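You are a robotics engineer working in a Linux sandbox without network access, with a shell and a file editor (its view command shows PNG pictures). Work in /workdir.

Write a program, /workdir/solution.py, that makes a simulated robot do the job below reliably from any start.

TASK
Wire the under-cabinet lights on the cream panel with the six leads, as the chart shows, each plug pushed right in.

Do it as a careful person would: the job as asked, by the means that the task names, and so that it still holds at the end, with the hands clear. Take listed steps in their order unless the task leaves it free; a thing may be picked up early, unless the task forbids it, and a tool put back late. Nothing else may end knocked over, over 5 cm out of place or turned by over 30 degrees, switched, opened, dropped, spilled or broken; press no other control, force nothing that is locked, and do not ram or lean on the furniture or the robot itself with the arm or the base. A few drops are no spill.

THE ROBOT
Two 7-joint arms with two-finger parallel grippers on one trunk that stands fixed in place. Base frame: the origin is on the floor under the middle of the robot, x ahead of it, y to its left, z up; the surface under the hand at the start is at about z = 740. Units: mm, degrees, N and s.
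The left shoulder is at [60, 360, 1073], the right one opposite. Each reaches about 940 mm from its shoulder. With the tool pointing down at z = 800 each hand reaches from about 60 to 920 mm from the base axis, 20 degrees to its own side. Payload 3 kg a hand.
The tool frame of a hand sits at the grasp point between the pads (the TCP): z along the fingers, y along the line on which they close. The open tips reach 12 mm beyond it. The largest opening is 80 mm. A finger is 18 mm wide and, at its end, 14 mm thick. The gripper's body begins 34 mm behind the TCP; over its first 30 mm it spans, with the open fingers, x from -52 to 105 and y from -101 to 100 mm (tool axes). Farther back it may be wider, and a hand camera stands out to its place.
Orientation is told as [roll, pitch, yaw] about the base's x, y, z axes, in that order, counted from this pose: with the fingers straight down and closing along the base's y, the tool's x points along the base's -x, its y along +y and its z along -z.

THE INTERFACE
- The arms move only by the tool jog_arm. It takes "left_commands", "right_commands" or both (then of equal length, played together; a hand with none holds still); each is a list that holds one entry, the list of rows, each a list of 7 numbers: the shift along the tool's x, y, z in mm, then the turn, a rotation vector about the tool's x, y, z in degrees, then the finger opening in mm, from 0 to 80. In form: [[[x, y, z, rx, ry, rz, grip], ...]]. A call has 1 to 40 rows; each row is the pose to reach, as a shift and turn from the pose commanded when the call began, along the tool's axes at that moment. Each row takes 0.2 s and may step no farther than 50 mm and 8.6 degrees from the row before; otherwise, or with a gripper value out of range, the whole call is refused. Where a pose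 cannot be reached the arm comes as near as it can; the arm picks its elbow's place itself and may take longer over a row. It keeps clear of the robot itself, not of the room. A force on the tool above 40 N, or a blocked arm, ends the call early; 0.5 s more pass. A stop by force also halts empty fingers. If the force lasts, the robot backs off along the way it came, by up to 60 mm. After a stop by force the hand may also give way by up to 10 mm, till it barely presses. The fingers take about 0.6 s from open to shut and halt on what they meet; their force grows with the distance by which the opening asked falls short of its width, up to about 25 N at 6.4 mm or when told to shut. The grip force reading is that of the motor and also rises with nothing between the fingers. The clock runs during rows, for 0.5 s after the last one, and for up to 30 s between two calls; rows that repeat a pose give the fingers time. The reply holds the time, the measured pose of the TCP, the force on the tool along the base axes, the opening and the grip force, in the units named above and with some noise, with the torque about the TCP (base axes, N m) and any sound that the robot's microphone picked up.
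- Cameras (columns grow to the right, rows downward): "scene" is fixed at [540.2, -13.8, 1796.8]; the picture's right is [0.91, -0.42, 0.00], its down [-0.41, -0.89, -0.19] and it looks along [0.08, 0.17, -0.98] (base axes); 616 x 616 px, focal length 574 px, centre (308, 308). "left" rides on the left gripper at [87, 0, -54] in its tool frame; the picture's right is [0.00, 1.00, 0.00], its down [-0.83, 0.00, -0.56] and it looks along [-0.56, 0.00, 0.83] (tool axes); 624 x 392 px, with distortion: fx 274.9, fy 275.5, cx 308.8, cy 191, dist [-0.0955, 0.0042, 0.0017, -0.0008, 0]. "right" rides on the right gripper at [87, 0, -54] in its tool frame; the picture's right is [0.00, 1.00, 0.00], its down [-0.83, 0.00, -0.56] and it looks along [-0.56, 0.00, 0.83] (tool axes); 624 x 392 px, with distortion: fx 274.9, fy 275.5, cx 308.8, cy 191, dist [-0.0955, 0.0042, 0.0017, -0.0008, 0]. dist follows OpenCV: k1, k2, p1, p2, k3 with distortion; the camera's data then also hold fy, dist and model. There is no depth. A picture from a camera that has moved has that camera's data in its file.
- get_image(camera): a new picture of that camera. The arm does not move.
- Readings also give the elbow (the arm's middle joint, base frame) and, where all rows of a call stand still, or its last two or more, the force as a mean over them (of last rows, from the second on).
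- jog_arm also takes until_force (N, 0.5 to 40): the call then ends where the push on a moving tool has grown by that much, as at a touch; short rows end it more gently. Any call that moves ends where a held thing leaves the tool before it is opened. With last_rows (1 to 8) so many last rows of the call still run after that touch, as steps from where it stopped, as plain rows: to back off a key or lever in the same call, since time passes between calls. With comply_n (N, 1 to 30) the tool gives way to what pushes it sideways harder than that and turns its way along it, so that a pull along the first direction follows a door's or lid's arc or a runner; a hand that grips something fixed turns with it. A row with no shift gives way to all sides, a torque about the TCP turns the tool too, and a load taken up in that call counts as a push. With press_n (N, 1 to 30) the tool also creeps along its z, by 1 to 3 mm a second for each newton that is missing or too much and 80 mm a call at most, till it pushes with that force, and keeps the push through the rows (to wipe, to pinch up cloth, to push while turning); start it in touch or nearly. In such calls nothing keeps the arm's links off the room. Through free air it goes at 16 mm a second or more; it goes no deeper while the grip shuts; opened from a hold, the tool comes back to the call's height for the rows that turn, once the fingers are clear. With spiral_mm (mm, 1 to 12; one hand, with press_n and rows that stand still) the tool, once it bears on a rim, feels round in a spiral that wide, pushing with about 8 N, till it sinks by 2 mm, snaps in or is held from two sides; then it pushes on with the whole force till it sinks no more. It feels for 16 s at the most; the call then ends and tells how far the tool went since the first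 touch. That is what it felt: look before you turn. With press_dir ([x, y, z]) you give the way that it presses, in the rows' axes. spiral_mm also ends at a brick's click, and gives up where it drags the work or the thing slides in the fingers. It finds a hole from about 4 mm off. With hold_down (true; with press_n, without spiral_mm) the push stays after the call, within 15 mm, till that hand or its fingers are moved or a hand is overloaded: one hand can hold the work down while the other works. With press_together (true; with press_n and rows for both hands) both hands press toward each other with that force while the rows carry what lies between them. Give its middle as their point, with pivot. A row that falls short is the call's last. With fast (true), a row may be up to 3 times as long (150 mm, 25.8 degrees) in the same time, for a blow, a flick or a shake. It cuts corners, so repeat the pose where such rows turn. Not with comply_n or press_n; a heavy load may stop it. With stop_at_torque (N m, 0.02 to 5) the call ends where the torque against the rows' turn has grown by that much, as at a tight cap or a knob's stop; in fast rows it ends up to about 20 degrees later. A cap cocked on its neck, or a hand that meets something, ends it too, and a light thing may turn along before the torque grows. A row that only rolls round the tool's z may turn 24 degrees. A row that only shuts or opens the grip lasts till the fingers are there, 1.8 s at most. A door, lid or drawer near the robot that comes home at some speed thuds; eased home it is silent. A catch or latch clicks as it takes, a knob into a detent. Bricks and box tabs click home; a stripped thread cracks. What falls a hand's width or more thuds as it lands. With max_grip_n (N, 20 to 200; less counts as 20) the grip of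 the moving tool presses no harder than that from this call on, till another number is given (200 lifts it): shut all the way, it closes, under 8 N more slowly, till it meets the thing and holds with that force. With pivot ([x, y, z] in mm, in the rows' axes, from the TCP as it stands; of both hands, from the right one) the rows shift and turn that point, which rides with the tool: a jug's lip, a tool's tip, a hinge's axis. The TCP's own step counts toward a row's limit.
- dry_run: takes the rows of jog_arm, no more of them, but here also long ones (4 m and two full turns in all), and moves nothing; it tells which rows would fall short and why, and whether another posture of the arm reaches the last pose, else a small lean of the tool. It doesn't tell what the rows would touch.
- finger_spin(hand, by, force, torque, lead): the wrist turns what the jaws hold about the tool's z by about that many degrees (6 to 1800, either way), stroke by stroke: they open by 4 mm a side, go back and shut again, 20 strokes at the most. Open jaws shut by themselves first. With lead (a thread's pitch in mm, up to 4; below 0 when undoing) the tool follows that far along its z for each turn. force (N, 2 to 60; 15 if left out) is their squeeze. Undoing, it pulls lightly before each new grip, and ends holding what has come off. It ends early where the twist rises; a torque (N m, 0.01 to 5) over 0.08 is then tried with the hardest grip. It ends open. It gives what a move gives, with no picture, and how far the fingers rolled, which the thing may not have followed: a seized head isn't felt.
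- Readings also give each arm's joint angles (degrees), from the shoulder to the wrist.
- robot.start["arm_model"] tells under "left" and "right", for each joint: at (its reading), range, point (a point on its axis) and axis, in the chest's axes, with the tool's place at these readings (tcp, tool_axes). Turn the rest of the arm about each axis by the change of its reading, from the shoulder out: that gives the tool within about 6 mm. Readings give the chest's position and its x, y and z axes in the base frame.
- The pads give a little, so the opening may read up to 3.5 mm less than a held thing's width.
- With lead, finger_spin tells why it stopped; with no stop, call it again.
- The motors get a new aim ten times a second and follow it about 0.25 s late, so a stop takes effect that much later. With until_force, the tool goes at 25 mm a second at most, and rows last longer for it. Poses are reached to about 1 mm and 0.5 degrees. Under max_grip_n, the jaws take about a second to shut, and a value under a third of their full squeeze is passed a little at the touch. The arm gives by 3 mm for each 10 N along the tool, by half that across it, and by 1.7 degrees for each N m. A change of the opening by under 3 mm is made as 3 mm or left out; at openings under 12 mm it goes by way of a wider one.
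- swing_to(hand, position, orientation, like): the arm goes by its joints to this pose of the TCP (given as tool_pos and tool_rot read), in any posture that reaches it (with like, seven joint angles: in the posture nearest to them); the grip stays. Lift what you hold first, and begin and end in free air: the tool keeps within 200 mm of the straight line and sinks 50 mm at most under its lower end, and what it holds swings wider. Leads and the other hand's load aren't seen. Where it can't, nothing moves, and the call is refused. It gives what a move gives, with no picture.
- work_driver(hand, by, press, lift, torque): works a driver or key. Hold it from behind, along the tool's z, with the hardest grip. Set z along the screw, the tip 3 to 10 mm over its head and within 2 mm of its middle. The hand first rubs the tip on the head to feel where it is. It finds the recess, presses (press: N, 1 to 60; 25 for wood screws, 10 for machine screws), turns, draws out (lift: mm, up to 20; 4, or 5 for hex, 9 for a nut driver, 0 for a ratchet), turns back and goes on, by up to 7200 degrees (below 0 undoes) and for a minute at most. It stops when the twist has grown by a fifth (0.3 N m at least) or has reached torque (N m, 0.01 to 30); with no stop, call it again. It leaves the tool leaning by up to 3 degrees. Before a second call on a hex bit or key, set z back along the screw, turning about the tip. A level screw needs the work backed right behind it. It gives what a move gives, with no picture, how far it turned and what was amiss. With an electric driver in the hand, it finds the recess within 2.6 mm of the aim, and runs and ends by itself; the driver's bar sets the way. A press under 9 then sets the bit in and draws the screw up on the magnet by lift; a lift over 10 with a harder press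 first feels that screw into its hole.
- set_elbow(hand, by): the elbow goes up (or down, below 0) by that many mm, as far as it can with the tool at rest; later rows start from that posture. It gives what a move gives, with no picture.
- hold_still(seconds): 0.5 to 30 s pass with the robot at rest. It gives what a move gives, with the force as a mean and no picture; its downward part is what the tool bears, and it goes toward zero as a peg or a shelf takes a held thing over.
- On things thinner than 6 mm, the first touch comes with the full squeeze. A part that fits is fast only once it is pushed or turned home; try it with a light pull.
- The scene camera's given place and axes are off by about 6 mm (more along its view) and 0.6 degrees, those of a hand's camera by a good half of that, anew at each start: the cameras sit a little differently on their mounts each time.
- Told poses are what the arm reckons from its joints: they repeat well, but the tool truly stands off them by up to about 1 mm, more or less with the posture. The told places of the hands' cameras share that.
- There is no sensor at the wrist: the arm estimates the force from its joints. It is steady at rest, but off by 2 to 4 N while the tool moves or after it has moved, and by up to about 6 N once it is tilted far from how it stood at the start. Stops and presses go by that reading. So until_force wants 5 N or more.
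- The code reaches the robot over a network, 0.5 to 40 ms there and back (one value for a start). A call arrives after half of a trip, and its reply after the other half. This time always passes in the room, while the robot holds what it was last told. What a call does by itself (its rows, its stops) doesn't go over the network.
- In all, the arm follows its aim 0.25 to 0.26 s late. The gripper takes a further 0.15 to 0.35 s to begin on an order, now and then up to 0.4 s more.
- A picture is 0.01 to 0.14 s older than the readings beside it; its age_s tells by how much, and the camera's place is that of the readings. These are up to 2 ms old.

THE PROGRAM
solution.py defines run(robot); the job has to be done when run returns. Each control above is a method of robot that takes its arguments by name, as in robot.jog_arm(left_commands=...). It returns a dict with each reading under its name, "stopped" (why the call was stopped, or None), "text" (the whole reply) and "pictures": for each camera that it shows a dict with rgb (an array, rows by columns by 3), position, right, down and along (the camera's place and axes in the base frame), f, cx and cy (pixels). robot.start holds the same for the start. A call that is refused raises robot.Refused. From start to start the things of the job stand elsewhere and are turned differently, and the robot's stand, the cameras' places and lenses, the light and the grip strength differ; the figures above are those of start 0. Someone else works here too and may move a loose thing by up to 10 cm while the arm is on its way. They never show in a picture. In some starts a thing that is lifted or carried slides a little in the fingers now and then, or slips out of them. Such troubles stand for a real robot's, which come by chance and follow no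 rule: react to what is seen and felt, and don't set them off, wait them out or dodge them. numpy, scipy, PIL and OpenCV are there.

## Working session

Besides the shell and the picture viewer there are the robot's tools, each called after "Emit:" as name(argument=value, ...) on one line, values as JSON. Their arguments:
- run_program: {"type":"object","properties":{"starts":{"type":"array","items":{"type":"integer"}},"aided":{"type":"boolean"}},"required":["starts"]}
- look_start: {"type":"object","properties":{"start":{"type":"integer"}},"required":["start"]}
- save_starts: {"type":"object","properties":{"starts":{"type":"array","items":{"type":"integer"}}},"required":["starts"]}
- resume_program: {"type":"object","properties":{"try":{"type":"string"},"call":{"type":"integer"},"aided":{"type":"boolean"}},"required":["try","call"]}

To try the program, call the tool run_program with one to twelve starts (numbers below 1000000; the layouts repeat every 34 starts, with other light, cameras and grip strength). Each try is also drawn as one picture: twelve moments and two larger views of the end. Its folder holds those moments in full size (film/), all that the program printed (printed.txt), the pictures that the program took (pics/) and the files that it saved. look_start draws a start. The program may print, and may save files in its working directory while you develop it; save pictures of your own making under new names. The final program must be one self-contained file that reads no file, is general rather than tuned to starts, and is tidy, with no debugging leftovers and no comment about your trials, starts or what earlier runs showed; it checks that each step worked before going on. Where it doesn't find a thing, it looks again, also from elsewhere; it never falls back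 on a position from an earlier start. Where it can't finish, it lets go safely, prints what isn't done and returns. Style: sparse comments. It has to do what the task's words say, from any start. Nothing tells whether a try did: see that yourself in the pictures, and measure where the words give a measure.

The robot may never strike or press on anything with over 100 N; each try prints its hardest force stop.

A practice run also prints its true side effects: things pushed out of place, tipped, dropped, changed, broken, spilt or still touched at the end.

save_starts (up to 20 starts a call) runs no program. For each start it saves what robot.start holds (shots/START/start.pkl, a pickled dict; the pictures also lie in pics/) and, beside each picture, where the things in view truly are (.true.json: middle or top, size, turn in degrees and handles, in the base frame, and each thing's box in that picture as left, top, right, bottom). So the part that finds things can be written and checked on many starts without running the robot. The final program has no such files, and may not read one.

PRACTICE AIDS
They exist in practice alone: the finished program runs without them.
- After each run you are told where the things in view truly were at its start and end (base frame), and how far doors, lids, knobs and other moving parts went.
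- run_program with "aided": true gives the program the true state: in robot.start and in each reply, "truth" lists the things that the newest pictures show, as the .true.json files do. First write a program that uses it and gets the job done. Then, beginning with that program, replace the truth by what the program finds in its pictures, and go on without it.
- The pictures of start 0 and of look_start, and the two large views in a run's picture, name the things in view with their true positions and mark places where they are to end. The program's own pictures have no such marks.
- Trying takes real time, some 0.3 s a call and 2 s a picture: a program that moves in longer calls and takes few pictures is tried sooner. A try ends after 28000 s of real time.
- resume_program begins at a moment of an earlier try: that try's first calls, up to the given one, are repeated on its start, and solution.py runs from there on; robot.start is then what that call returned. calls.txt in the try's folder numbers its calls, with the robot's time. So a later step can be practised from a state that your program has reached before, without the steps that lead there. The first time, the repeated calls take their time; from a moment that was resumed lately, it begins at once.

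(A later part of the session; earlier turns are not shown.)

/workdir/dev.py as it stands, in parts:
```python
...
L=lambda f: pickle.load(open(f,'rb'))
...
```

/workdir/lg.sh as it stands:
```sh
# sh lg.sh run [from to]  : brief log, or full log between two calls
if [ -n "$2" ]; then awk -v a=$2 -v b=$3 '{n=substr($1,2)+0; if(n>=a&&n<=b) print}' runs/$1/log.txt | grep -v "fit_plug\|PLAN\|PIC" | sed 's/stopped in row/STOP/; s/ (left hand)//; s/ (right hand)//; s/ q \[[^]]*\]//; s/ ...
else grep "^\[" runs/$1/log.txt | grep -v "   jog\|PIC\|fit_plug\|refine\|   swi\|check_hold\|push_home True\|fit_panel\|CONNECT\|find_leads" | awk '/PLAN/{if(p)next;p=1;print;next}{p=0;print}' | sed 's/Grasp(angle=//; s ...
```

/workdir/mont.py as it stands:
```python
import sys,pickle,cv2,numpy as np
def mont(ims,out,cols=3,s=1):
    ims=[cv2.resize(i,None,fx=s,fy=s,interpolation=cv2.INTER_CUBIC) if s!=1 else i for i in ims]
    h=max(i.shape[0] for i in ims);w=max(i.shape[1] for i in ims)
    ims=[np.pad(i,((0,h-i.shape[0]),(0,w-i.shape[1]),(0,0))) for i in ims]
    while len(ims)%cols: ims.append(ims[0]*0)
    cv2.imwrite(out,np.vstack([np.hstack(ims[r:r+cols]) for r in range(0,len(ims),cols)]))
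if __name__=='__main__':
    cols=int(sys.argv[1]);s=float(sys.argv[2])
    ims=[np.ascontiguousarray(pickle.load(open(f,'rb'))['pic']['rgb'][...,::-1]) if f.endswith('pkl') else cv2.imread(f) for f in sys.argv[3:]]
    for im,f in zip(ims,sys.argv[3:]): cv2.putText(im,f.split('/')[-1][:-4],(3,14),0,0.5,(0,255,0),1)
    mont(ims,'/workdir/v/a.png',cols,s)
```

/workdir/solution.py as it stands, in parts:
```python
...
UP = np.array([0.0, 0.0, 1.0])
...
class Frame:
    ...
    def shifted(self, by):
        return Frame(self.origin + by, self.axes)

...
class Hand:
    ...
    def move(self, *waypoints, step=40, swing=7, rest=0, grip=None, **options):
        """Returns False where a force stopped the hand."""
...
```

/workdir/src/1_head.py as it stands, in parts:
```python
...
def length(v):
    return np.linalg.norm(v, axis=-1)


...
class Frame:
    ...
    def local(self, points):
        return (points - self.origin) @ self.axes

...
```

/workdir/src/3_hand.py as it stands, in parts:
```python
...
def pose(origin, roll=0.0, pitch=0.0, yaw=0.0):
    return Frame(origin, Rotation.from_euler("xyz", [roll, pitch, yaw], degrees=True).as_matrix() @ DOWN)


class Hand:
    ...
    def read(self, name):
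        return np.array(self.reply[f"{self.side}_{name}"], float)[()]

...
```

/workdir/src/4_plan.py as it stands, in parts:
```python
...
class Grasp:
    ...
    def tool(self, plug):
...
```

View /workdir/v/a.png

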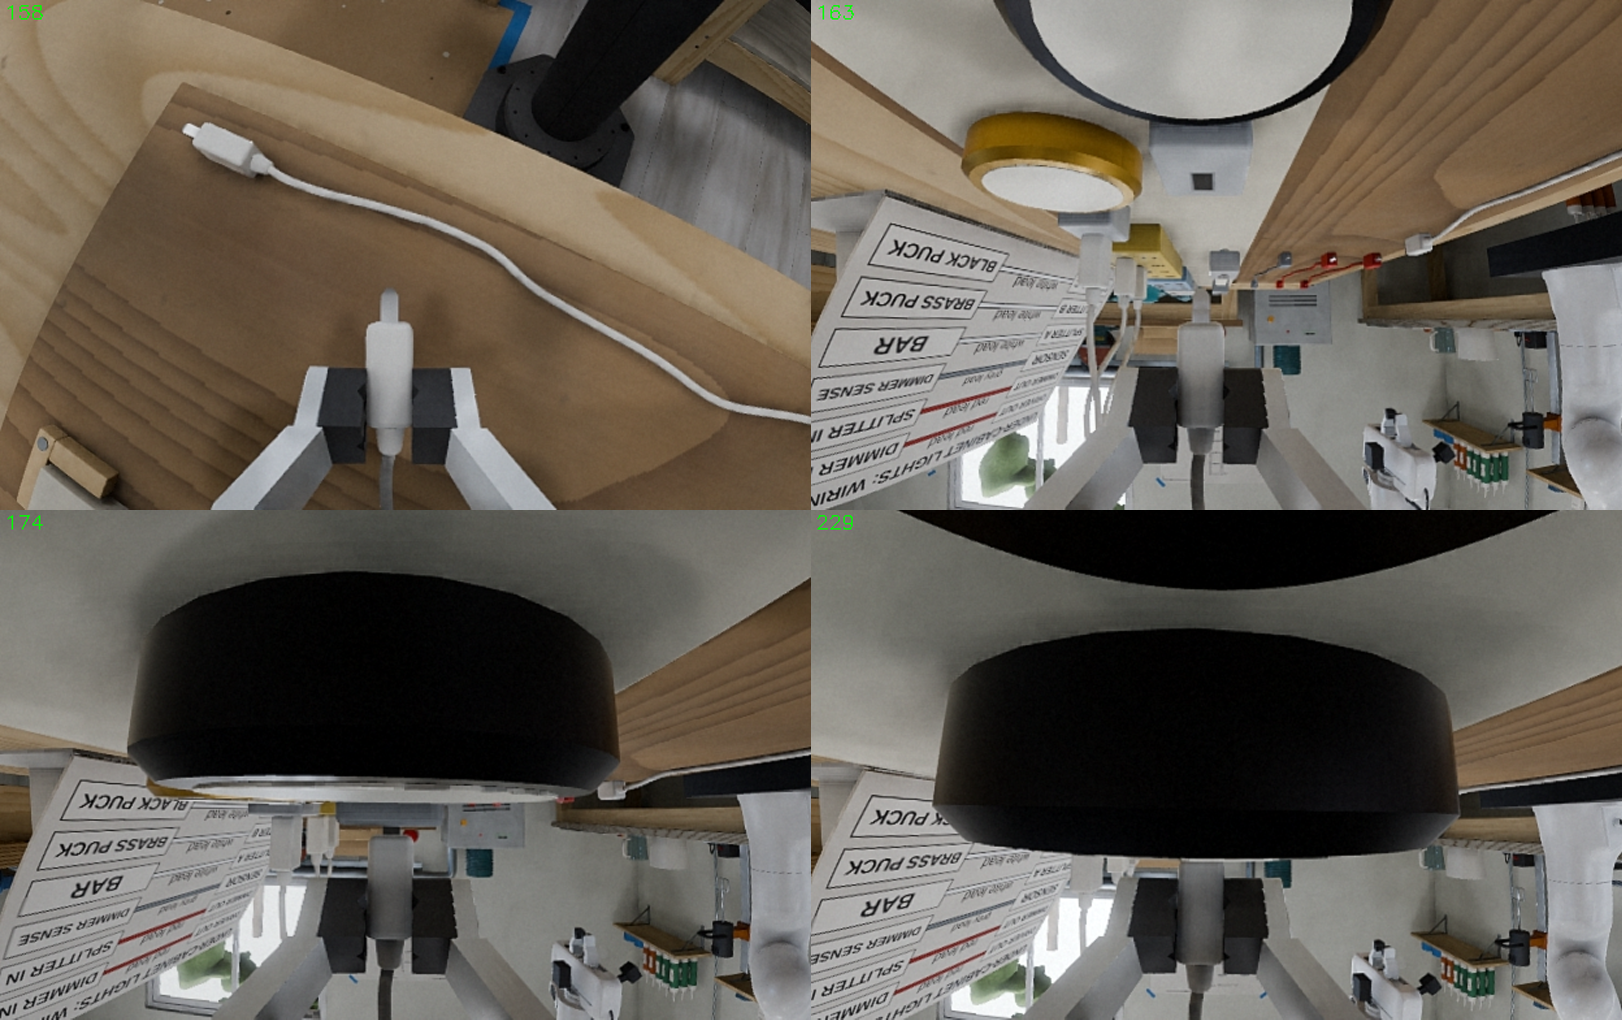

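```bash
cd /workdir && cat t9.py; cat > t12.py <<'E'
from dev import *
run=sys.argv[1]; ns=list(map(int,sys.argv[2:]))
ev=L(f'runs/{run}/ev.pkl')
for e in ev:
    if e[0]=='pic' and e[1] in ns:
        s=e[2]; tool=pose(e[3][s+'_tool_pos'],*e[3][s+'_tool_rot'])
        ts=[t for t in e[4] if 'plug' in t['name']]
        t=min(ts,key=lambda t: length(np.array(t['centre'])-tool.origin))
        print(e[1],tool.origin,e[3][s+'_tool_rot'],'T',e[3][s+'_torque'],{k:v for k,v in t.items() if k not in('name','box','boxes')},'inhand',tool.local(np.array(t['centre'])))
        if len(sys.argv)<4: print([ (t['name'],t['centre']) for t in e[4]])
E
python3 t12.py 018_start0 158 161 163 174 209 214 229 248 266 301 323; python3 t12.py 018_start0 163
```

```text
from dev import *
np.set_printoptions(precision=1,sign='+',floatmode='fixed')
for r in sys.argv[1:]:
    ev=L(f'runs/{r}/ev.pkl'); pics={e[1]:e for e in ev if e[0]=='pic'}
    fits={tuple(e[1]):e for e in ev if e[0]=='fit'}
    for e in ev:
        if e[0]!='hold': continue
        _,n,col,(o,a)=e
        _,_,cam,rd,truth=pics[n]
        tool=pose(rd[cam+'_tool_pos'],*rd[cam+'_tool_rot']); P=tool@Frame(o,a)
        up=unit(np.cross(P.axes[:,0],tool.axes[:,1])); up*=np.sign(up@tool.axes[:,0]); B=np.array([P.axes[:,0],tool.axes[:,1],up])
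        c=[t for t in truth if 'plug' in t['name']]
        if not c: continue
        t=min(c,key=lambda t:length(np.array(t['centre'])-P.origin))
        ctr=np.array(t['centre'])-P.axes[:,0]*(NOSE[col]-8)/2
        if length(ctr-P.origin)>10: continue
        f=fits[(n,)]
        tl=lambda A: np.degrees(np.arccos(-A[2,0]))
        print(r[-6:],n,cam[0],col.ljust(5),'truth-prior',B@(ctr-P.origin),' fit-prior',B@(f[4][0]-P.origin),'q %.2f'%f[5], 'tilt true',t.get('tilt'),'prior %.0f fit %.0f'%(tl(P.axes),tl(f[4][1])))
158 [ 626.7 -144.5  804.4] [-0.1, 45.0, 24.7] T [-0.21, 0.31, -0.27] {'centre': [570.0, -251.0, 754.0], 'size': [16.0, 12.0, 43.0], 'yaw': -1.0, 'tilt': 90, 'foot_top_z': [746.0, 762.0]} inhand [ 32.25 -72.88 103.66]
161 [ 757.7 -139.5  877.6] [0.1, -45.0, 89.6] T [0.04, 0.17, -0.03] {'centre': [814.0, -55.0, 791.0], 'size': [16.0, 12.0, 43.0], 'yaw': -90.0, 'tilt': 1, 'foot_top_z': [769.0, 812.0]} inhand [  1.21 -55.92 121.17]
163 [ 758.2 -139.3  842.8] [0.0, -45.0, 89.6] T [-0.15, 0.21, -0.02] {'centre': [814.0, -55.0, 791.0], 'size': [16.0, 12.0, 43.0], 'yaw': -90.0, 'tilt': 1, 'foot_top_z': [769.0, 812.0]} inhand [-23.25 -55.21  96.51]
174 [ 755.4 -145.7  804.2] [-0.9, -47.2, 89.6] T [-0.16, 0.11, 0.14] {'centre': [812.0, -56.0, 791.0], 'size': [16.0, 12.0, 43.0], 'yaw': -90.0, 'tilt': 1, 'foot_top_z': [769.0, 812.0]} inhand [-51.53 -54.79  75.94]
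209 [ 629.4 -142.8  803.9] [-0.5, 45.5, 25.6] T [-0.11, 0.35, -0.15] {'centre': [568.0, -250.0, 754.0], 'size': [16.0, 12.0, 43.0], 'yaw': -169.0, 'tilt': 90, 'foot_top_z': [746.0, 762.0]} inhand [ 35.69 -69.21 108.12]
214 [ 759.  -138.2  841.6] [0.3, -44.0, 89.5] T [-0.06, 0.22, 0.02] {'centre': [813.0, -55.0, 793.0], 'size': [16.0, 12.0, 43.0], 'yaw': -90.0, 'tilt': 4, 'foot_top_z': [771.0, 815.0]} inhand [-26.43 -53.76  92.8 ]
229 [ 755.4 -142.8  797. ] [-0.7, -45.6, 91.4] T [-0.13, 0.33, 0.09] {'centre': [811.0, -55.0, 791.0], 'size': [16.0, 12.0, 43.0], 'yaw': -90.0, 'tilt': 1, 'foot_top_z': [769.0, 812.0]} inhand [-56.17 -56.92  66.64]
248 [ 633.5 -140.4  807.5] [0.0, 43.3, 24.3] T [-0.13, 0.49, -0.11] {'centre': [567.0, -250.0, 754.0], 'size': [16.0, 12.0, 43.0], 'yaw': 180.0, 'tilt': 90, 'foot_top_z': [746.0, 762.0]} inhand [ 40.24 -72.52 111.43]
266 [ 756.2 -140.   814.2] [-0.8, -45.1, 90.0] T [0.24, 0.4, 0.01] {'centre': [812.0, -62.0, 797.0], 'size': [16.0, 12.0, 43.0], 'yaw': -90.0, 'tilt': 1, 'foot_top_z': [775.0, 818.0]} inhand [-42.87 -54.85  68.16]
301 [ 635.2 -150.3  806.3] [-0.1, 43.6, 26.7] T [-0.21, 0.05, -0.1] {'centre': [568.0, -250.0, 754.0], 'size': [16.0, 12.0, 43.0], 'yaw': -98.0, 'tilt': 90, 'foot_top_z': [746.0, 762.0]} inhand [ 39.85 -58.68 110.27]
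323 [ 757.2 -152.4  804. ] [-0.1, -44.9, 90.0] T [0.22, 0.27, 0.08] {'centre': [812.0, -61.0, 797.0], 'size': [16.0, 12.0, 43.0], 'yaw': -90.0, 'tilt': 1, 'foot_top_z': [775.0, 818.0]} inhand [-59.8  -54.68  69.57]
163 [ 758.2 -139.3  842.8] [0.0, -45.0, 89.6] T [-0.15, 0.21, -0.02] {'centre': [814.0, -55.0, 791.0], 'size': [16.0, 12.0, 43.0], 'yaw': -90.0, 'tilt': 1, 'foot_top_z': [769.0, 812.0]} inhand [-23.25 -55.21  96.51]
[('red supply lead', [570.0, 345.0, 749.0]), ('red supply plug', [570.0, 511.0, 754.0]), ('red supply plug', [570.0, 179.0, 754.0]), ('red supply lead', [622.0, 345.0, 749.0]), ('red supply plug', [622.0, 511.0, 754.0]), ('red supply plug', [622.0, 179.0, 754.0]), ('grey sensor lead', [674.0, 345.0, 749.0]), ('grey sensor plug', [674.0, 513.0, 754.0]), ('grey sensor plug', [674.0, 177.0, 754.0]), ('white lamp lead', [570.0, -85.0, 749.0]), ('white lamp plug', [570.0, 80.0, 754.0]), ('white lamp plug', [570.0, -251.0, 754.0]), ('white lamp lead', [819.0, -13.0, 877.0]), ('white lamp plug', [816.0, 56.0, 791.0]), ('white lamp plug', [814.0, -55.0, 791.0]), ('white lamp lead', [791.0, -65.0, 888.0])]
```

```bash
cd /workdir && cat > ins.py <<'E'
import re,sys
for run in sys.argv[1:]:
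    lines=open(f'runs/{run}/log.txt').read().splitlines(); on=False; out=[]
    for l in lines:
        if ' INSERT ' in l: name=l.split('INSERT ')[1][:22]; on=False; out=[]; n=l.split()[0][1:]
        if "'until_force': 7" in l: on=True; base=None
        if on and '   jog' in l:
            v=re.findall(r'\[([-\d., ]+)\]',l.split(' q ')[0].split('s]')[1]); p,r,f=[list(map(float,x.split(','))) for x in v[:3]]
            if base is None: base=p; out.append(f"z{p[2]:.1f}")
            else:
                tag='SP' if 'spiral' in l else ''
                out.append(f"{tag}({p[0]-base[0]:.0f},{p[1]-base[1]:.0f}) " if tag else '')
                out[-1]+=f"{p[2]-base[2]:.1f}:{f[2]:.0f}"+('!' if 'snap' in l else '')+(f"<{f[0]:.0f},{f[1]:.0f}>" if max(abs(f[0]),abs(f[1]))>5 else '')
        if 'push_home' in l and on:
            print(run[4:],n,name,'|',' '.join(out[:-1]),'|',l.split('push_home ')[1][:-6].replace('  ',' ')); on=False
E
python3 ins.py 018_start0 018_start4 018_start8 018_start22
```

```text
start0 42 SPLITTER C lean 90 11. | z811.3 SP(2,-2) -4.7:2 -4.7:8 -4.8:15<-9,0> -4.9:20<-9,1> -8.6:18!<-5,0> | True off [ 2.2 -1.2 0. ]
start0 69 SPLITTER B lean 90 2.3 | z808.7 SP(-0,-1) -8.1:0! -8.2:8 -8.3:15<-6,-1> | True off [ 0.6 -1.8 0.4]
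start0 113 BRASS PUCK lean 270 1. | z807.5 SP(0,-1) -4.5:2 -4.5:8 -4.6:16<-5,-3> -8.6:15!<-6,-3> | True off [ 0.7 -1. -0.6]
start0 157 BLACK PUCK lean 270 0. | z810.4 SP(-4,-6) -5.0:10<-1,-7> -5.1:16<-2,-5> -5.7:23<-4,-6> -5.8:27 -6.0:31 -6.1:33 -6.2:35 | False off [-3.5 -6.6 1.9]
start0 208 BLACK PUCK lean 270 0. | z811.4 SP(-5,-5) -4.9:2 -5.0:10 -6.3:15 -7.4:22 -7.5:26<-5,-2> -7.6:31 -7.9:32 -8.4:32 -14.2:24 -14.3:28 -14.4:32 | False off [-3.2 -6.3 -5.1]
start0 247 BLACK PUCK lean 270 0. | z817.3 SP(-0,-1) -1.8:9 -1.8:17 -1.9:23<-6,-1> -2.0:28 -2.3:32<-6,-1> -2.4:32<-5,-2> -2.9:33<-6,-2> -3.1:33 -3.2:36 | False off [ 0.1 -3.2 11.7]
start0 300 BLACK PUCK lean 270 0. | z817.3 SP(0,1) -0.7:8 -0.7:16 -0.8:24 -1.8:28 -2.4:30 -3.8:30 -5.6:29<-5,-6> -7.4:29<-6,-8> -8.9:28<-3,-8> -9.2:30<-3,-7> -9.5:32<-2,-6> -10.7:31<-2,-8> -12.1:29<-4,-11> | False off [ 0.6 -14.1  1.3]
start4 43 SPLITTER C lean 90 6.7 | z808.8 SP(-2,0) -2.0:4 -2.0:9 -2.1:16 -6.0:17!<-6,-1> | True off [-1.7 0.8 -0.1]
start4 69 SPLITTER B lean 90 0.3 | z808.2 SP(1,2) -4.7:4 -4.8:11 -4.9:18 -5.0:26<-5,-0> -8.8:23!<-6,-1> | True off [1.5 3.1 0.8]
start4 146 BRASS PUCK lean 270 20 | z814.7 SP(-1,5) -5.5:2 -5.5:9 -5.6:17 -9.5:18!<-6,-3> | True off [-1.  4.2 2.5]
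start4 189 BLACK PUCK lean 270 0. | z812.7 SP(-0,5) -9.7:2! -9.7:9 | True off [-0.5 4.3 -0.3]
start4 216 SPLITTER A lean 90 5.5 | z809.9 SP(1,3) -2.5:10 -2.6:17 -6.0:19! | True off [1.1 3.1 0.8]
start4 257 BAR lean 90 1.7 | z811.8 SP(-4,4) -0.1:9<1,-7> -0.2:20<-3,-6> -0.2:27<-3,-5> -0.2:31<-4,-5> -0.2:33 -0.6:35<-5,-3> | False off [-4.1 5.8 8.6]
start4 308 BAR lean 90 1.7 | z813.3 SP(2,3) -5.4:3 -5.5:12 -5.6:21 -9.3:19! | True off [1.3 3.1 0.8]
start4 338 SPLITTER IN lean 180 1 | z811.0 SP(-3,-1) -4.0:-2 -4.1:5 -4.1:12 -7.9:12! | True off [-2.6 -0.6 0.6]
start4 365 DIMMER OUT lean 165 2. | z808.3 SP(-2,-1) -4.5:-1 -4.6:6 -4.7:13 -8.5:18! | True off [-1.4 -0.2 0.2]
start4 392 DRIVER OUT lean 120 1. | z807.9 SP(0,2) -3.9:3 -3.9:10 -4.0:17 -7.7:19! | True off [1.2 2.4 0.1]
start4 418 DIMMER IN lean 180 2.0 | z807.5 SP(0,0) -3.5:-2 -3.5:5 -3.7:13 -6.5:15! | True off [0.6 0.8 0.7]
start4 471 SENSOR lean 120 0.7 | z806.1 SP(-3,-0) -0.7:2 -0.8:10 -1.2:18 -5.3:19! | True off [-2.5 -0.4 1.3]
start4 497 DIMMER SENSE lean 180  | z811.3 SP(-0,0) -8.6:2 -8.6:11 -10.7:13! | True off [-0.3 -0.1 1.2]
start8 42 SPLITTER C lean 90 11. | z810.0 SP(-2,2) -3.2:-0 -3.2:6 -3.3:12<-6,3> -3.4:18<-6,3> -7.1:18! | True off [-1.8 2.  0.7]
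start8 69 SPLITTER B lean 90 2.5 | z805.9 SP(-1,2) -5.9:0! -5.9:7 -6.0:14<-7,2> | True off [-0.9 1.  0.5]
start8 113 BRASS PUCK lean 270 0. | z809.0 SP(-2,-2) -4.9:10 -5.0:17 -8.6:18! | True off [-2.6 -2.6 0.1]
start8 155 BLACK PUCK lean 270 0. | z812.5 SP(-1,-2) -5.1:2 -5.2:10 -5.2:18 -9.2:17! | True off [-0.8 -2.3 0.6]
start8 184 SPLITTER A lean 90 5.8 | z809.5 SP(0,0) -6.6:-0! -6.6:6 -6.6:13<-7,1> | True off [0.3 0.8 0.2]
start8 288 BAR lean 90 1.6 | z812.6 SP(-0,-2) -5.0:-1 -5.1:7 -5.1:15<-7,2> -9.3:15!<-5,2> | True off [ 0.1 -1.9 0.4]
start8 317 SPLITTER IN lean 180 1 | z810.5 SP(0,0) -2.8:1 -2.8:7 -2.9:13 -3.7:18 -7.6:17! | True off [1. 0.6 0.8]
start8 345 DIMMER OUT lean 90 0.4 | z804.5 -0.1:5<-5,1> -0.1:12<-6,-0> -0.2:19<-10,-0> -4.4:18<-6,1> -9.5:17!<-6,3> | False off [-0.2 3.4 -5.5]
start22 41 SPLITTER C lean 90 12. | z810.4 SP(0,-1) -9.2:2! -9.3:8 | True off [ 0. -0.6 -1. ]
start22 65 SPLITTER B lean 90 2.3 | z807.2 SP(0,-1) -8.9:2! -8.9:10 | True off [ 0.6 -0.7 -1.2]
start22 108 BRASS PUCK lean 270 0. | z807.1 SP(0,-1) -8.0:-2! -8.0:5 -8.5:11 | True off [ 1.3 -1.8 -2. ]
start22 150 BLACK PUCK lean 270 0. | z809.8 SP(0,-2) -8.6:-3! -8.6:6 -8.6:14 | True off [ 0.9 -2.7 -2.4]
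start22 178 SPLITTER A lean 90 5.0 | z810.4 SP(1,-1) -9.5:3! -9.5:9 | True off [ 1.1 -0.7 -1.8]
start22 249 BAR lean 90 1.5 | z810.8 SP(-0,1) -5.6:2! -5.6:10 | True off [0.5 0.2 2. ]
start22 292 SPLITTER IN lean 180 1 | z807.8 0.0:7 -0.8:13 -2.0:17 -5.7:17! | True off [-0.2 -0. -0.8]
start22 318 DIMMER OUT lean 165 2. | z805.6 SP(1,1) -2.2:1 -2.3:7 -2.4:13 -4.2:16 -5.9:22!<-7,-0> | True off [1.1 0.1 0.4]
start22 346 DRIVER OUT lean 120 1. | z806.4 SP(-0,-1) -7.7:3! -7.8:9 | True off [ 0. -0.5 -0.5]
start22 370 DIMMER IN lean 180 2.0 | z806.8 SP(-5,-0) -2.1:10 -2.4:18 -6.3:17! | True off [-5.1 -0.3 0.7]
start22 418 SENSOR lean 120 0.7 | z809.4 SP(-4,-0) -3.8:9 -5.7:13 -7.7:17! | True off [-3.4 -0.8 1.6]
start22 477 DIMMER SENSE lean 180  | z813.1 SP(-1,-0) -7.5:2 -7.5:9 -7.6:15 -8.7:20 -12.8:19! | True off [-1.4 -0.1 0.9]
```

```bash
cd /workdir && cat > exp1.py <<'E'

def _run(robot):
    h = Hand(robot, "right"); h.grip = 0
    robot.get_image(camera="right")
    if MODE == "back":
        # back to the nominal orientation and place under a light load, then push
        goal = pose([h.aim.origin[0], -141.5, h.aim.origin[2] - 1.5], 0, -45, 89.6)
        h.move(goal, step=1.5, swing=1, rest=1)
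    if MODE == "regrip":
        h.move(h.aim.shifted(-0.0 * UP), grip=15, rest=1)
        robot.get_image(camera="right")
        h.move(pose(h.aim.origin + [0, 2, 1], 0, -45, 89.6), rest=1)
        h.move(grip=0, rest=1)
    robot.get_image(camera="right")
    for _ in range(7):
        if "snap" in h.heard: break
        force = h.read("contact_force")
        h.move(h.aim.shifted(-UP * np.clip((33 - length(force)) / 5, 0, 3)), step=1.5, rest=1)
    robot.get_image(camera="right")
    for d in ([0, 1.5], [0, 1.5], [0, 1.5], [1.5, 0], [1.5, 0], [0, 1.5]):
        if "snap" in h.heard: break
        h.move(h.aim.shifted([*d, 0]), rest=1)
    robot.get_image(camera="right")
E
(cat src/[0-9]*.py wrap.py exp1.py; echo 'MODE="plain"') > solution.py
```

```text
(no output)
```

Emit:
resume_program(try="018_start0", call=166)

```text
start 0: the program ran to its end; ended at 284 s after 17 calls; force stops 0; side effects: lights lead white5 b is still touched; picture: runs/019_start0/film.png
truly, at the start (base frame, mm): red supply lead middle [570.0, 345.0, 749.0]; red supply plug middle [570.0, 511.0, 754.0], turned -75.0 degrees; red supply plug middle [570.0, 179.0, 754.0], turned -52.0 degrees; red supply lead middle [622.0, 345.0, 749.0]; red supply plug middle [622.0, 511.0, 754.0], turned -75.0 degrees; red supply plug middle [622.0, 179.0, 754.0], turned -53.0 degrees; grey sensor lead middle [674.0, 345.0, 749.0]; grey sensor plug middle [674.0, 513.0, 754.0], turned -79.0 degrees; grey sensor plug middle [674.0, 177.0, 754.0], turned -57.0 degrees; white lamp lead middle [570.0, -85.0, 749.0]; white lamp plug middle [570.0, 80.0, 754.0], turned -71.0 degrees; white lamp plug middle [570.0, -250.0, 754.0], turned -59.0 degrees; white lamp lead middle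 [622.0, -85.0, 749.0]; white lamp plug middle [622.0, 80.0, 754.0], turned -71.0 degrees; white lamp plug middle [622.0, -250.0, 754.0], turned -59.0 degrees; white lamp lead middle [674.0, -85.0, 749.0]
truly, at the end (base frame, mm): red supply lead middle [570.0, 345.0, 749.0]; red supply plug middle [570.0, 511.0, 754.0], turned 55.0 degrees; red supply plug middle [569.0, 180.0, 754.0], turned -95.0 degrees; red supply lead middle [622.0, 345.0, 749.0]; red supply plug middle [622.0, 511.0, 754.0], turned -32.0 degrees; red supply plug middle [621.0, 180.0, 754.0], turned -93.0 degrees; grey sensor lead middle [674.0, 345.0, 749.0]; grey sensor plug middle [674.0, 513.0, 754.0], turned -79.0 degrees; grey sensor plug middle [673.0, 177.0, 754.0], turned -87.0 degrees; white lamp lead middle [569.0, -85.0, 749.0]; white lamp plug middle [569.0, 81.0, 754.0], turned 20.0 degrees; white lamp plug middle [569.0, -250.0, 754.0], turned -127.0 degrees; white lamp lead middle [818.0, -12.0, 877.0]; white lamp plug middle [815.0, 56.0, 791.0], turned -90.0 degrees; white lamp plug middle [812.0, -55.0, 791.0], turned -90.0 degrees; white lamp lead middle [787.0, -68.0, 869.0]
```

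```bash
cd /workdir && sh lg.sh 019_start0 0 99; (cat src/[0-9]*.py wrap.py exp1.py; echo 'MODE="back"') > solution.py
```

```text
[3 272s] jog r 3 [755.0, -145.3, 805.2] [-0.1, -46.6, 88.8] F [-2.9, -7.3, 16.0] o 11.4 
[4 274s] jog r 3 [755.3, -145.2, 804.8] [0.0, -46.8, 88.8] F [-3.9, -7.5, 19.2] o 11.4 
[5 275s] jog r 3 [755.8, -145.2, 804.3] [0.0, -46.9, 88.9] F [-5.2, -7.5, 22.8] o 11.4 
[6 276s] jog r 3 [755.8, -145.2, 804.2] [-0.4, -47.0, 89.2] F [-3.2, -5.8, 27.4] o 11.4 
[7 277s] jog r 2 [755.9, -145.1, 804.1] [-0.4, -47.0, 89.2] F [-3.9, -5.9, 29.4] o 11.4 
[8 278s] jog r 2 [755.9, -145.1, 804.1] [-0.4, -47.0, 89.3] F [-3.8, -5.9, 29.3] o 11.4 
[9 279s] jog r 2 [756.0, -145.0, 804.1] [-0.4, -47.0, 89.3] F [-4.6, -6.0, 31.3] o 11.4 
[11 280s] jog r 2 [756.3, -145.0, 803.9] [-0.3, -47.0, 89.1] F [-4.8, -6.8, 29.0] o 11.4 
[12 280s] jog r 2 [756.7, -144.8, 803.8] [-0.2, -46.8, 88.9] F [-7.3, -11.7, 29.8] o 11.4 
[13 281s] jog r 2 [756.7, -144.1, 803.5] [-0.4, -46.7, 89.0] F [-5.9, -11.9, 28.8] o 11.4 
[14 282s] jog r 2 [757.1, -143.4, 802.6] [0.1, -46.6, 88.8] F [-10.7, -13.0, 29.5] o 11.5 
[15 283s] jog r 2 [757.3, -143.2, 802.6] [0.2, -46.6, 88.7] F [-11.5, -11.8, 28.7] o 11.5 
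[16 284s] jog r 2 [756.4, -139.8, 799.8] [0.2, -46.7, 88.9] F [-11.1, -10.3, 23.9] o 11.5 snap 
```

Emit:
resume_program(try="018_start0", call=166)

```text
start 0: the program ran to its end; ended at 278 s after 10 calls; force stops 0; side effects: lights lead white5 b is still touched; picture: runs/020_start0/film.png
truly, at the start (base frame, mm): red supply lead middle [570.0, 345.0, 749.0]; red supply plug middle [570.0, 511.0, 754.0], turned -75.0 degrees; red supply plug middle [570.0, 179.0, 754.0], turned -52.0 degrees; red supply lead middle [622.0, 345.0, 749.0]; red supply plug middle [622.0, 511.0, 754.0], turned -75.0 degrees; red supply plug middle [622.0, 179.0, 754.0], turned -53.0 degrees; grey sensor lead middle [674.0, 345.0, 749.0]; grey sensor plug middle [674.0, 513.0, 754.0], turned -79.0 degrees; grey sensor plug middle [674.0, 177.0, 754.0], turned -57.0 degrees; white lamp lead middle [570.0, -85.0, 749.0]; white lamp plug middle [570.0, 80.0, 754.0], turned -71.0 degrees; white lamp plug middle [570.0, -250.0, 754.0], turned -59.0 degrees; white lamp lead middle [622.0, -85.0, 749.0]; white lamp plug middle [622.0, 80.0, 754.0], turned -71.0 degrees; white lamp plug middle [622.0, -250.0, 754.0], turned -59.0 degrees; white lamp lead middle [674.0, -85.0, 749.0]
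truly, at the end (base frame, mm): red supply lead middle [570.0, 345.0, 749.0]; red supply plug middle [570.0, 511.0, 754.0], turned 96.0 degrees; red supply plug middle [569.0, 180.0, 754.0], turned -96.0 degrees; red supply lead middle [622.0, 345.0, 749.0]; red supply plug middle [622.0, 511.0, 754.0], turned 93.0 degrees; red supply plug middle [621.0, 180.0, 754.0], turned -95.0 degrees; grey sensor lead middle [674.0, 345.0, 749.0]; grey sensor plug middle [674.0, 513.0, 754.0], turned 106.0 degrees; grey sensor plug middle [673.0, 177.0, 754.0], turned -91.0 degrees; white lamp lead middle [569.0, -85.0, 749.0]; white lamp plug middle [569.0, 81.0, 754.0], turned 33.0 degrees; white lamp plug middle [569.0, -250.0, 754.0], turned -130.0 degrees; white lamp lead middle [818.0, -12.0, 877.0]; white lamp plug middle [814.0, 56.0, 791.0], turned -90.0 degrees; white lamp plug middle [812.0, -55.0, 791.0], turned -90.0 degrees; white lamp lead middle [786.0, -72.0, 868.0]
```

```bash
cd /workdir && sh lg.sh 020_start0 0 99; (cat src/[0-9]*.py wrap.py exp1.py; echo 'MODE="regrip"') > solution.py
```

```text
[2 272s] jog r 4 [755.7, -143.9, 806.0] [0.2, -44.9, 89.6] F [-3.9, -9.8, 13.8] o 11.4 
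[4 274s] jog r 3 [755.8, -143.7, 806.0] [0.0, -45.0, 89.6] F [-3.5, -10.5, 17.4] o 11.4 
[5 275s] jog r 3 [755.8, -143.4, 803.4] [0.0, -45.1, 89.7] F [-2.8, -9.5, 17.6] o 11.4 
[6 276s] jog r 3 [755.8, -143.3, 802.9] [-0.2, -45.1, 89.8] F [-3.2, -9.1, 21.5] o 11.4 
[7 277s] jog r 3 [756.0, -143.1, 802.6] [-0.2, -45.2, 89.8] F [-4.5, -9.2, 25.6] o 11.4 
[8 278s] jog r 2 [756.1, -142.9, 801.8] [-0.2, -45.1, 89.9] F [-4.5, -8.9, 26.2] o 11.4 snap 
```

Emit:
resume_program(try="018_start0", call=166)

```text
start 0: the program ran to its end; ended at 289 s after 21 calls; force stops 0; side effects: lights lead white5 b is still touched; lights lead white5 is still touched; picture: runs/021_start0/film.png
truly, at the start (base frame, mm): red supply lead middle [570.0, 345.0, 749.0]; red supply plug middle [570.0, 511.0, 754.0], turned -75.0 degrees; red supply plug middle [570.0, 179.0, 754.0], turned -52.0 degrees; red supply lead middle [622.0, 345.0, 749.0]; red supply plug middle [622.0, 511.0, 754.0], turned -75.0 degrees; red supply plug middle [622.0, 179.0, 754.0], turned -53.0 degrees; grey sensor lead middle [674.0, 345.0, 749.0]; grey sensor plug middle [674.0, 513.0, 754.0], turned -79.0 degrees; grey sensor plug middle [674.0, 177.0, 754.0], turned -57.0 degrees; white lamp lead middle [570.0, -85.0, 749.0]; white lamp plug middle [570.0, 80.0, 754.0], turned -71.0 degrees; white lamp plug middle [570.0, -250.0, 754.0], turned -59.0 degrees; white lamp lead middle [622.0, -85.0, 749.0]; white lamp plug middle [622.0, 80.0, 754.0], turned -71.0 degrees; white lamp plug middle [622.0, -250.0, 754.0], turned -59.0 degrees; white lamp lead middle [674.0, -85.0, 749.0]
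truly, at the end (base frame, mm): red supply lead middle [570.0, 345.0, 749.0]; red supply plug middle [570.0, 511.0, 754.0], turned 49.0 degrees; red supply plug middle [569.0, 179.0, 754.0], turned -133.0 degrees; red supply lead middle [622.0, 345.0, 749.0]; red supply plug middle [622.0, 511.0, 754.0], turned 50.0 degrees; red supply plug middle [621.0, 179.0, 754.0], turned -132.0 degrees; grey sensor lead middle [674.0, 345.0, 749.0]; grey sensor plug middle [674.0, 513.0, 754.0], turned 43.0 degrees; grey sensor plug middle [673.0, 177.0, 754.0], turned -124.0 degrees; white lamp lead middle [569.0, -85.0, 749.0]; white lamp plug middle [569.0, 81.0, 754.0], turned 22.0 degrees; white lamp plug middle [569.0, -250.0, 754.0], turned -152.0 degrees; white lamp lead middle [817.0, -13.0, 877.0]; white lamp plug middle [815.0, 56.0, 791.0], turned -90.0 degrees; white lamp plug middle [812.0, -55.0, 791.0], turned -90.0 degrees; white lamp lead middle [786.0, -73.0, 869.0]
```

```bash
cd /workdir && sh lg.sh 021_start0 0 99
```

```text
[2 273s] jog r 2 [754.7, -145.3, 805.3] [0.0, -46.5, 88.7] F [0.0, -0.6, 2.0] o 15.4 
[4 274s] jog r 2 [753.4, -140.0, 802.8] [0.2, -44.9, 89.6] F [0.2, -0.3, 1.3] o 15.4 
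[5 275s] jog r 2 [754.6, -140.1, 803.3] [-0.1, -44.8, 89.7] F [2.6, -0.3, 1.5] o 11.5 
[7 276s] jog r 3 [754.7, -140.2, 803.3] [-0.1, -45.0, 89.7] F [0.5, -0.9, 7.1] o 11.5 
[8 278s] jog r 3 [754.7, -140.3, 803.3] [-0.1, -45.1, 89.8] F [-1.7, -1.2, 13.5] o 11.5 
[9 279s] jog r 3 [755.0, -140.2, 802.0] [-0.1, -45.2, 89.9] F [-2.7, -1.5, 17.8] o 11.5 
[10 280s] jog r 3 [754.9, -140.1, 802.0] [-0.4, -45.2, 90.1] F [-2.8, -1.9, 23.4] o 11.5 
[11 281s] jog r 3 [755.1, -140.2, 801.9] [-0.4, -45.2, 90.2] F [-4.0, -2.0, 27.4] o 11.5 
[12 282s] jog r 2 [755.1, -140.2, 801.9] [-0.4, -45.3, 90.2] F [-4.8, -2.2, 29.5] o 11.5 
[13 283s] jog r 2 [755.2, -140.2, 801.9] [-0.4, -45.3, 90.3] F [-4.6, -2.2, 29.5] o 11.5 
[15 284s] jog r 2 [755.3, -140.1, 801.9] [-0.3, -45.2, 90.2] F [-6.3, -3.9, 30.1] o 11.5 
[16 285s] jog r 2 [755.4, -140.0, 801.9] [-0.1, -45.1, 90.0] F [-7.4, -7.6, 30.3] o 11.5 
[17 286s] jog r 2 [755.5, -139.9, 801.9] [-0.2, -45.0, 90.0] F [-7.1, -9.7, 30.2] o 11.5 
[18 287s] jog r 2 [755.8, -139.7, 801.8] [0.0, -44.9, 89.9] F [-9.4, -9.8, 30.7] o 11.5 
[19 288s] jog r 2 [756.4, -139.8, 801.6] [0.6, -44.9, 89.7] F [-14.9, -11.5, 31.8] o 11.5 
[20 288s] jog r 2 [756.6, -139.7, 801.6] [0.6, -44.8, 89.7] F [-15.4, -13.7, 31.8] o 11.5 
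```

```bash
cd /workdir && cat pm.py | head -20; python3 - <<'E'
import glob,cv2,numpy as np
ims=[]
for r in ('019_start0','020_start0','021_start0'):
    fs=sorted(glob.glob(f'/workdir/runs/{r}/pics/*right.png')); print(r,[f[-14:] for f in fs])
    row=[cv2.resize(cv2.imread(f)[200:380,255:345],None,fx=2.6,fy=2.6,interpolation=cv2.INTER_CUBIC) for f in fs[-5:]]
    while len(row)<5: row.append(row[0]*0)
    ims.append(np.hstack(row))
cv2.imwrite('/workdir/v/a.png',np.vstack(ims))
E
```

```text
"""python3 pm.py run cols scale n1 n2 ... : montage of pictures by call number"""
import sys,re,glob,cv2,os
from mont import mont
def pics(run):
    ns=[int(l[1:].split()[0]) for l in open(f'{run}/log.txt') if '] PIC ' in l]
    fs=sorted([f for f in glob.glob(f'{run}/pics/*.png')],key=lambda f:int(os.path.basename(f).split('_')[0]))
    fs=fs[len(fs)-len(ns):]
    return dict(zip(ns,fs))
if __name__=='__main__':
    run='runs/'+sys.argv[1]; m=pics(run); ims=[]
    ns=sys.argv[4:]
    if ns==['scene']: ns=[n for n in m if 'scene' in m[n]]
    for n in ns:
        im=cv2.imread(m[int(n)]); cv2.putText(im,str(n),(3,14),0,0.5,(0,255,0),1); ims.append(im)
    mont(ims,'v/a.png',int(sys.argv[2]),float(sys.argv[3]))
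019_start0 ['/200_right.png', '/201_right.png', '/209_right.png', '/216_right.png']
020_start0 ['/201_right.png', '/203_right.png', '/209_right.png', '/210_right.png']
021_start0 ['/201_right.png', '/203_right.png', '/206_right.png', '/214_right.png', '/222_right.png']
```

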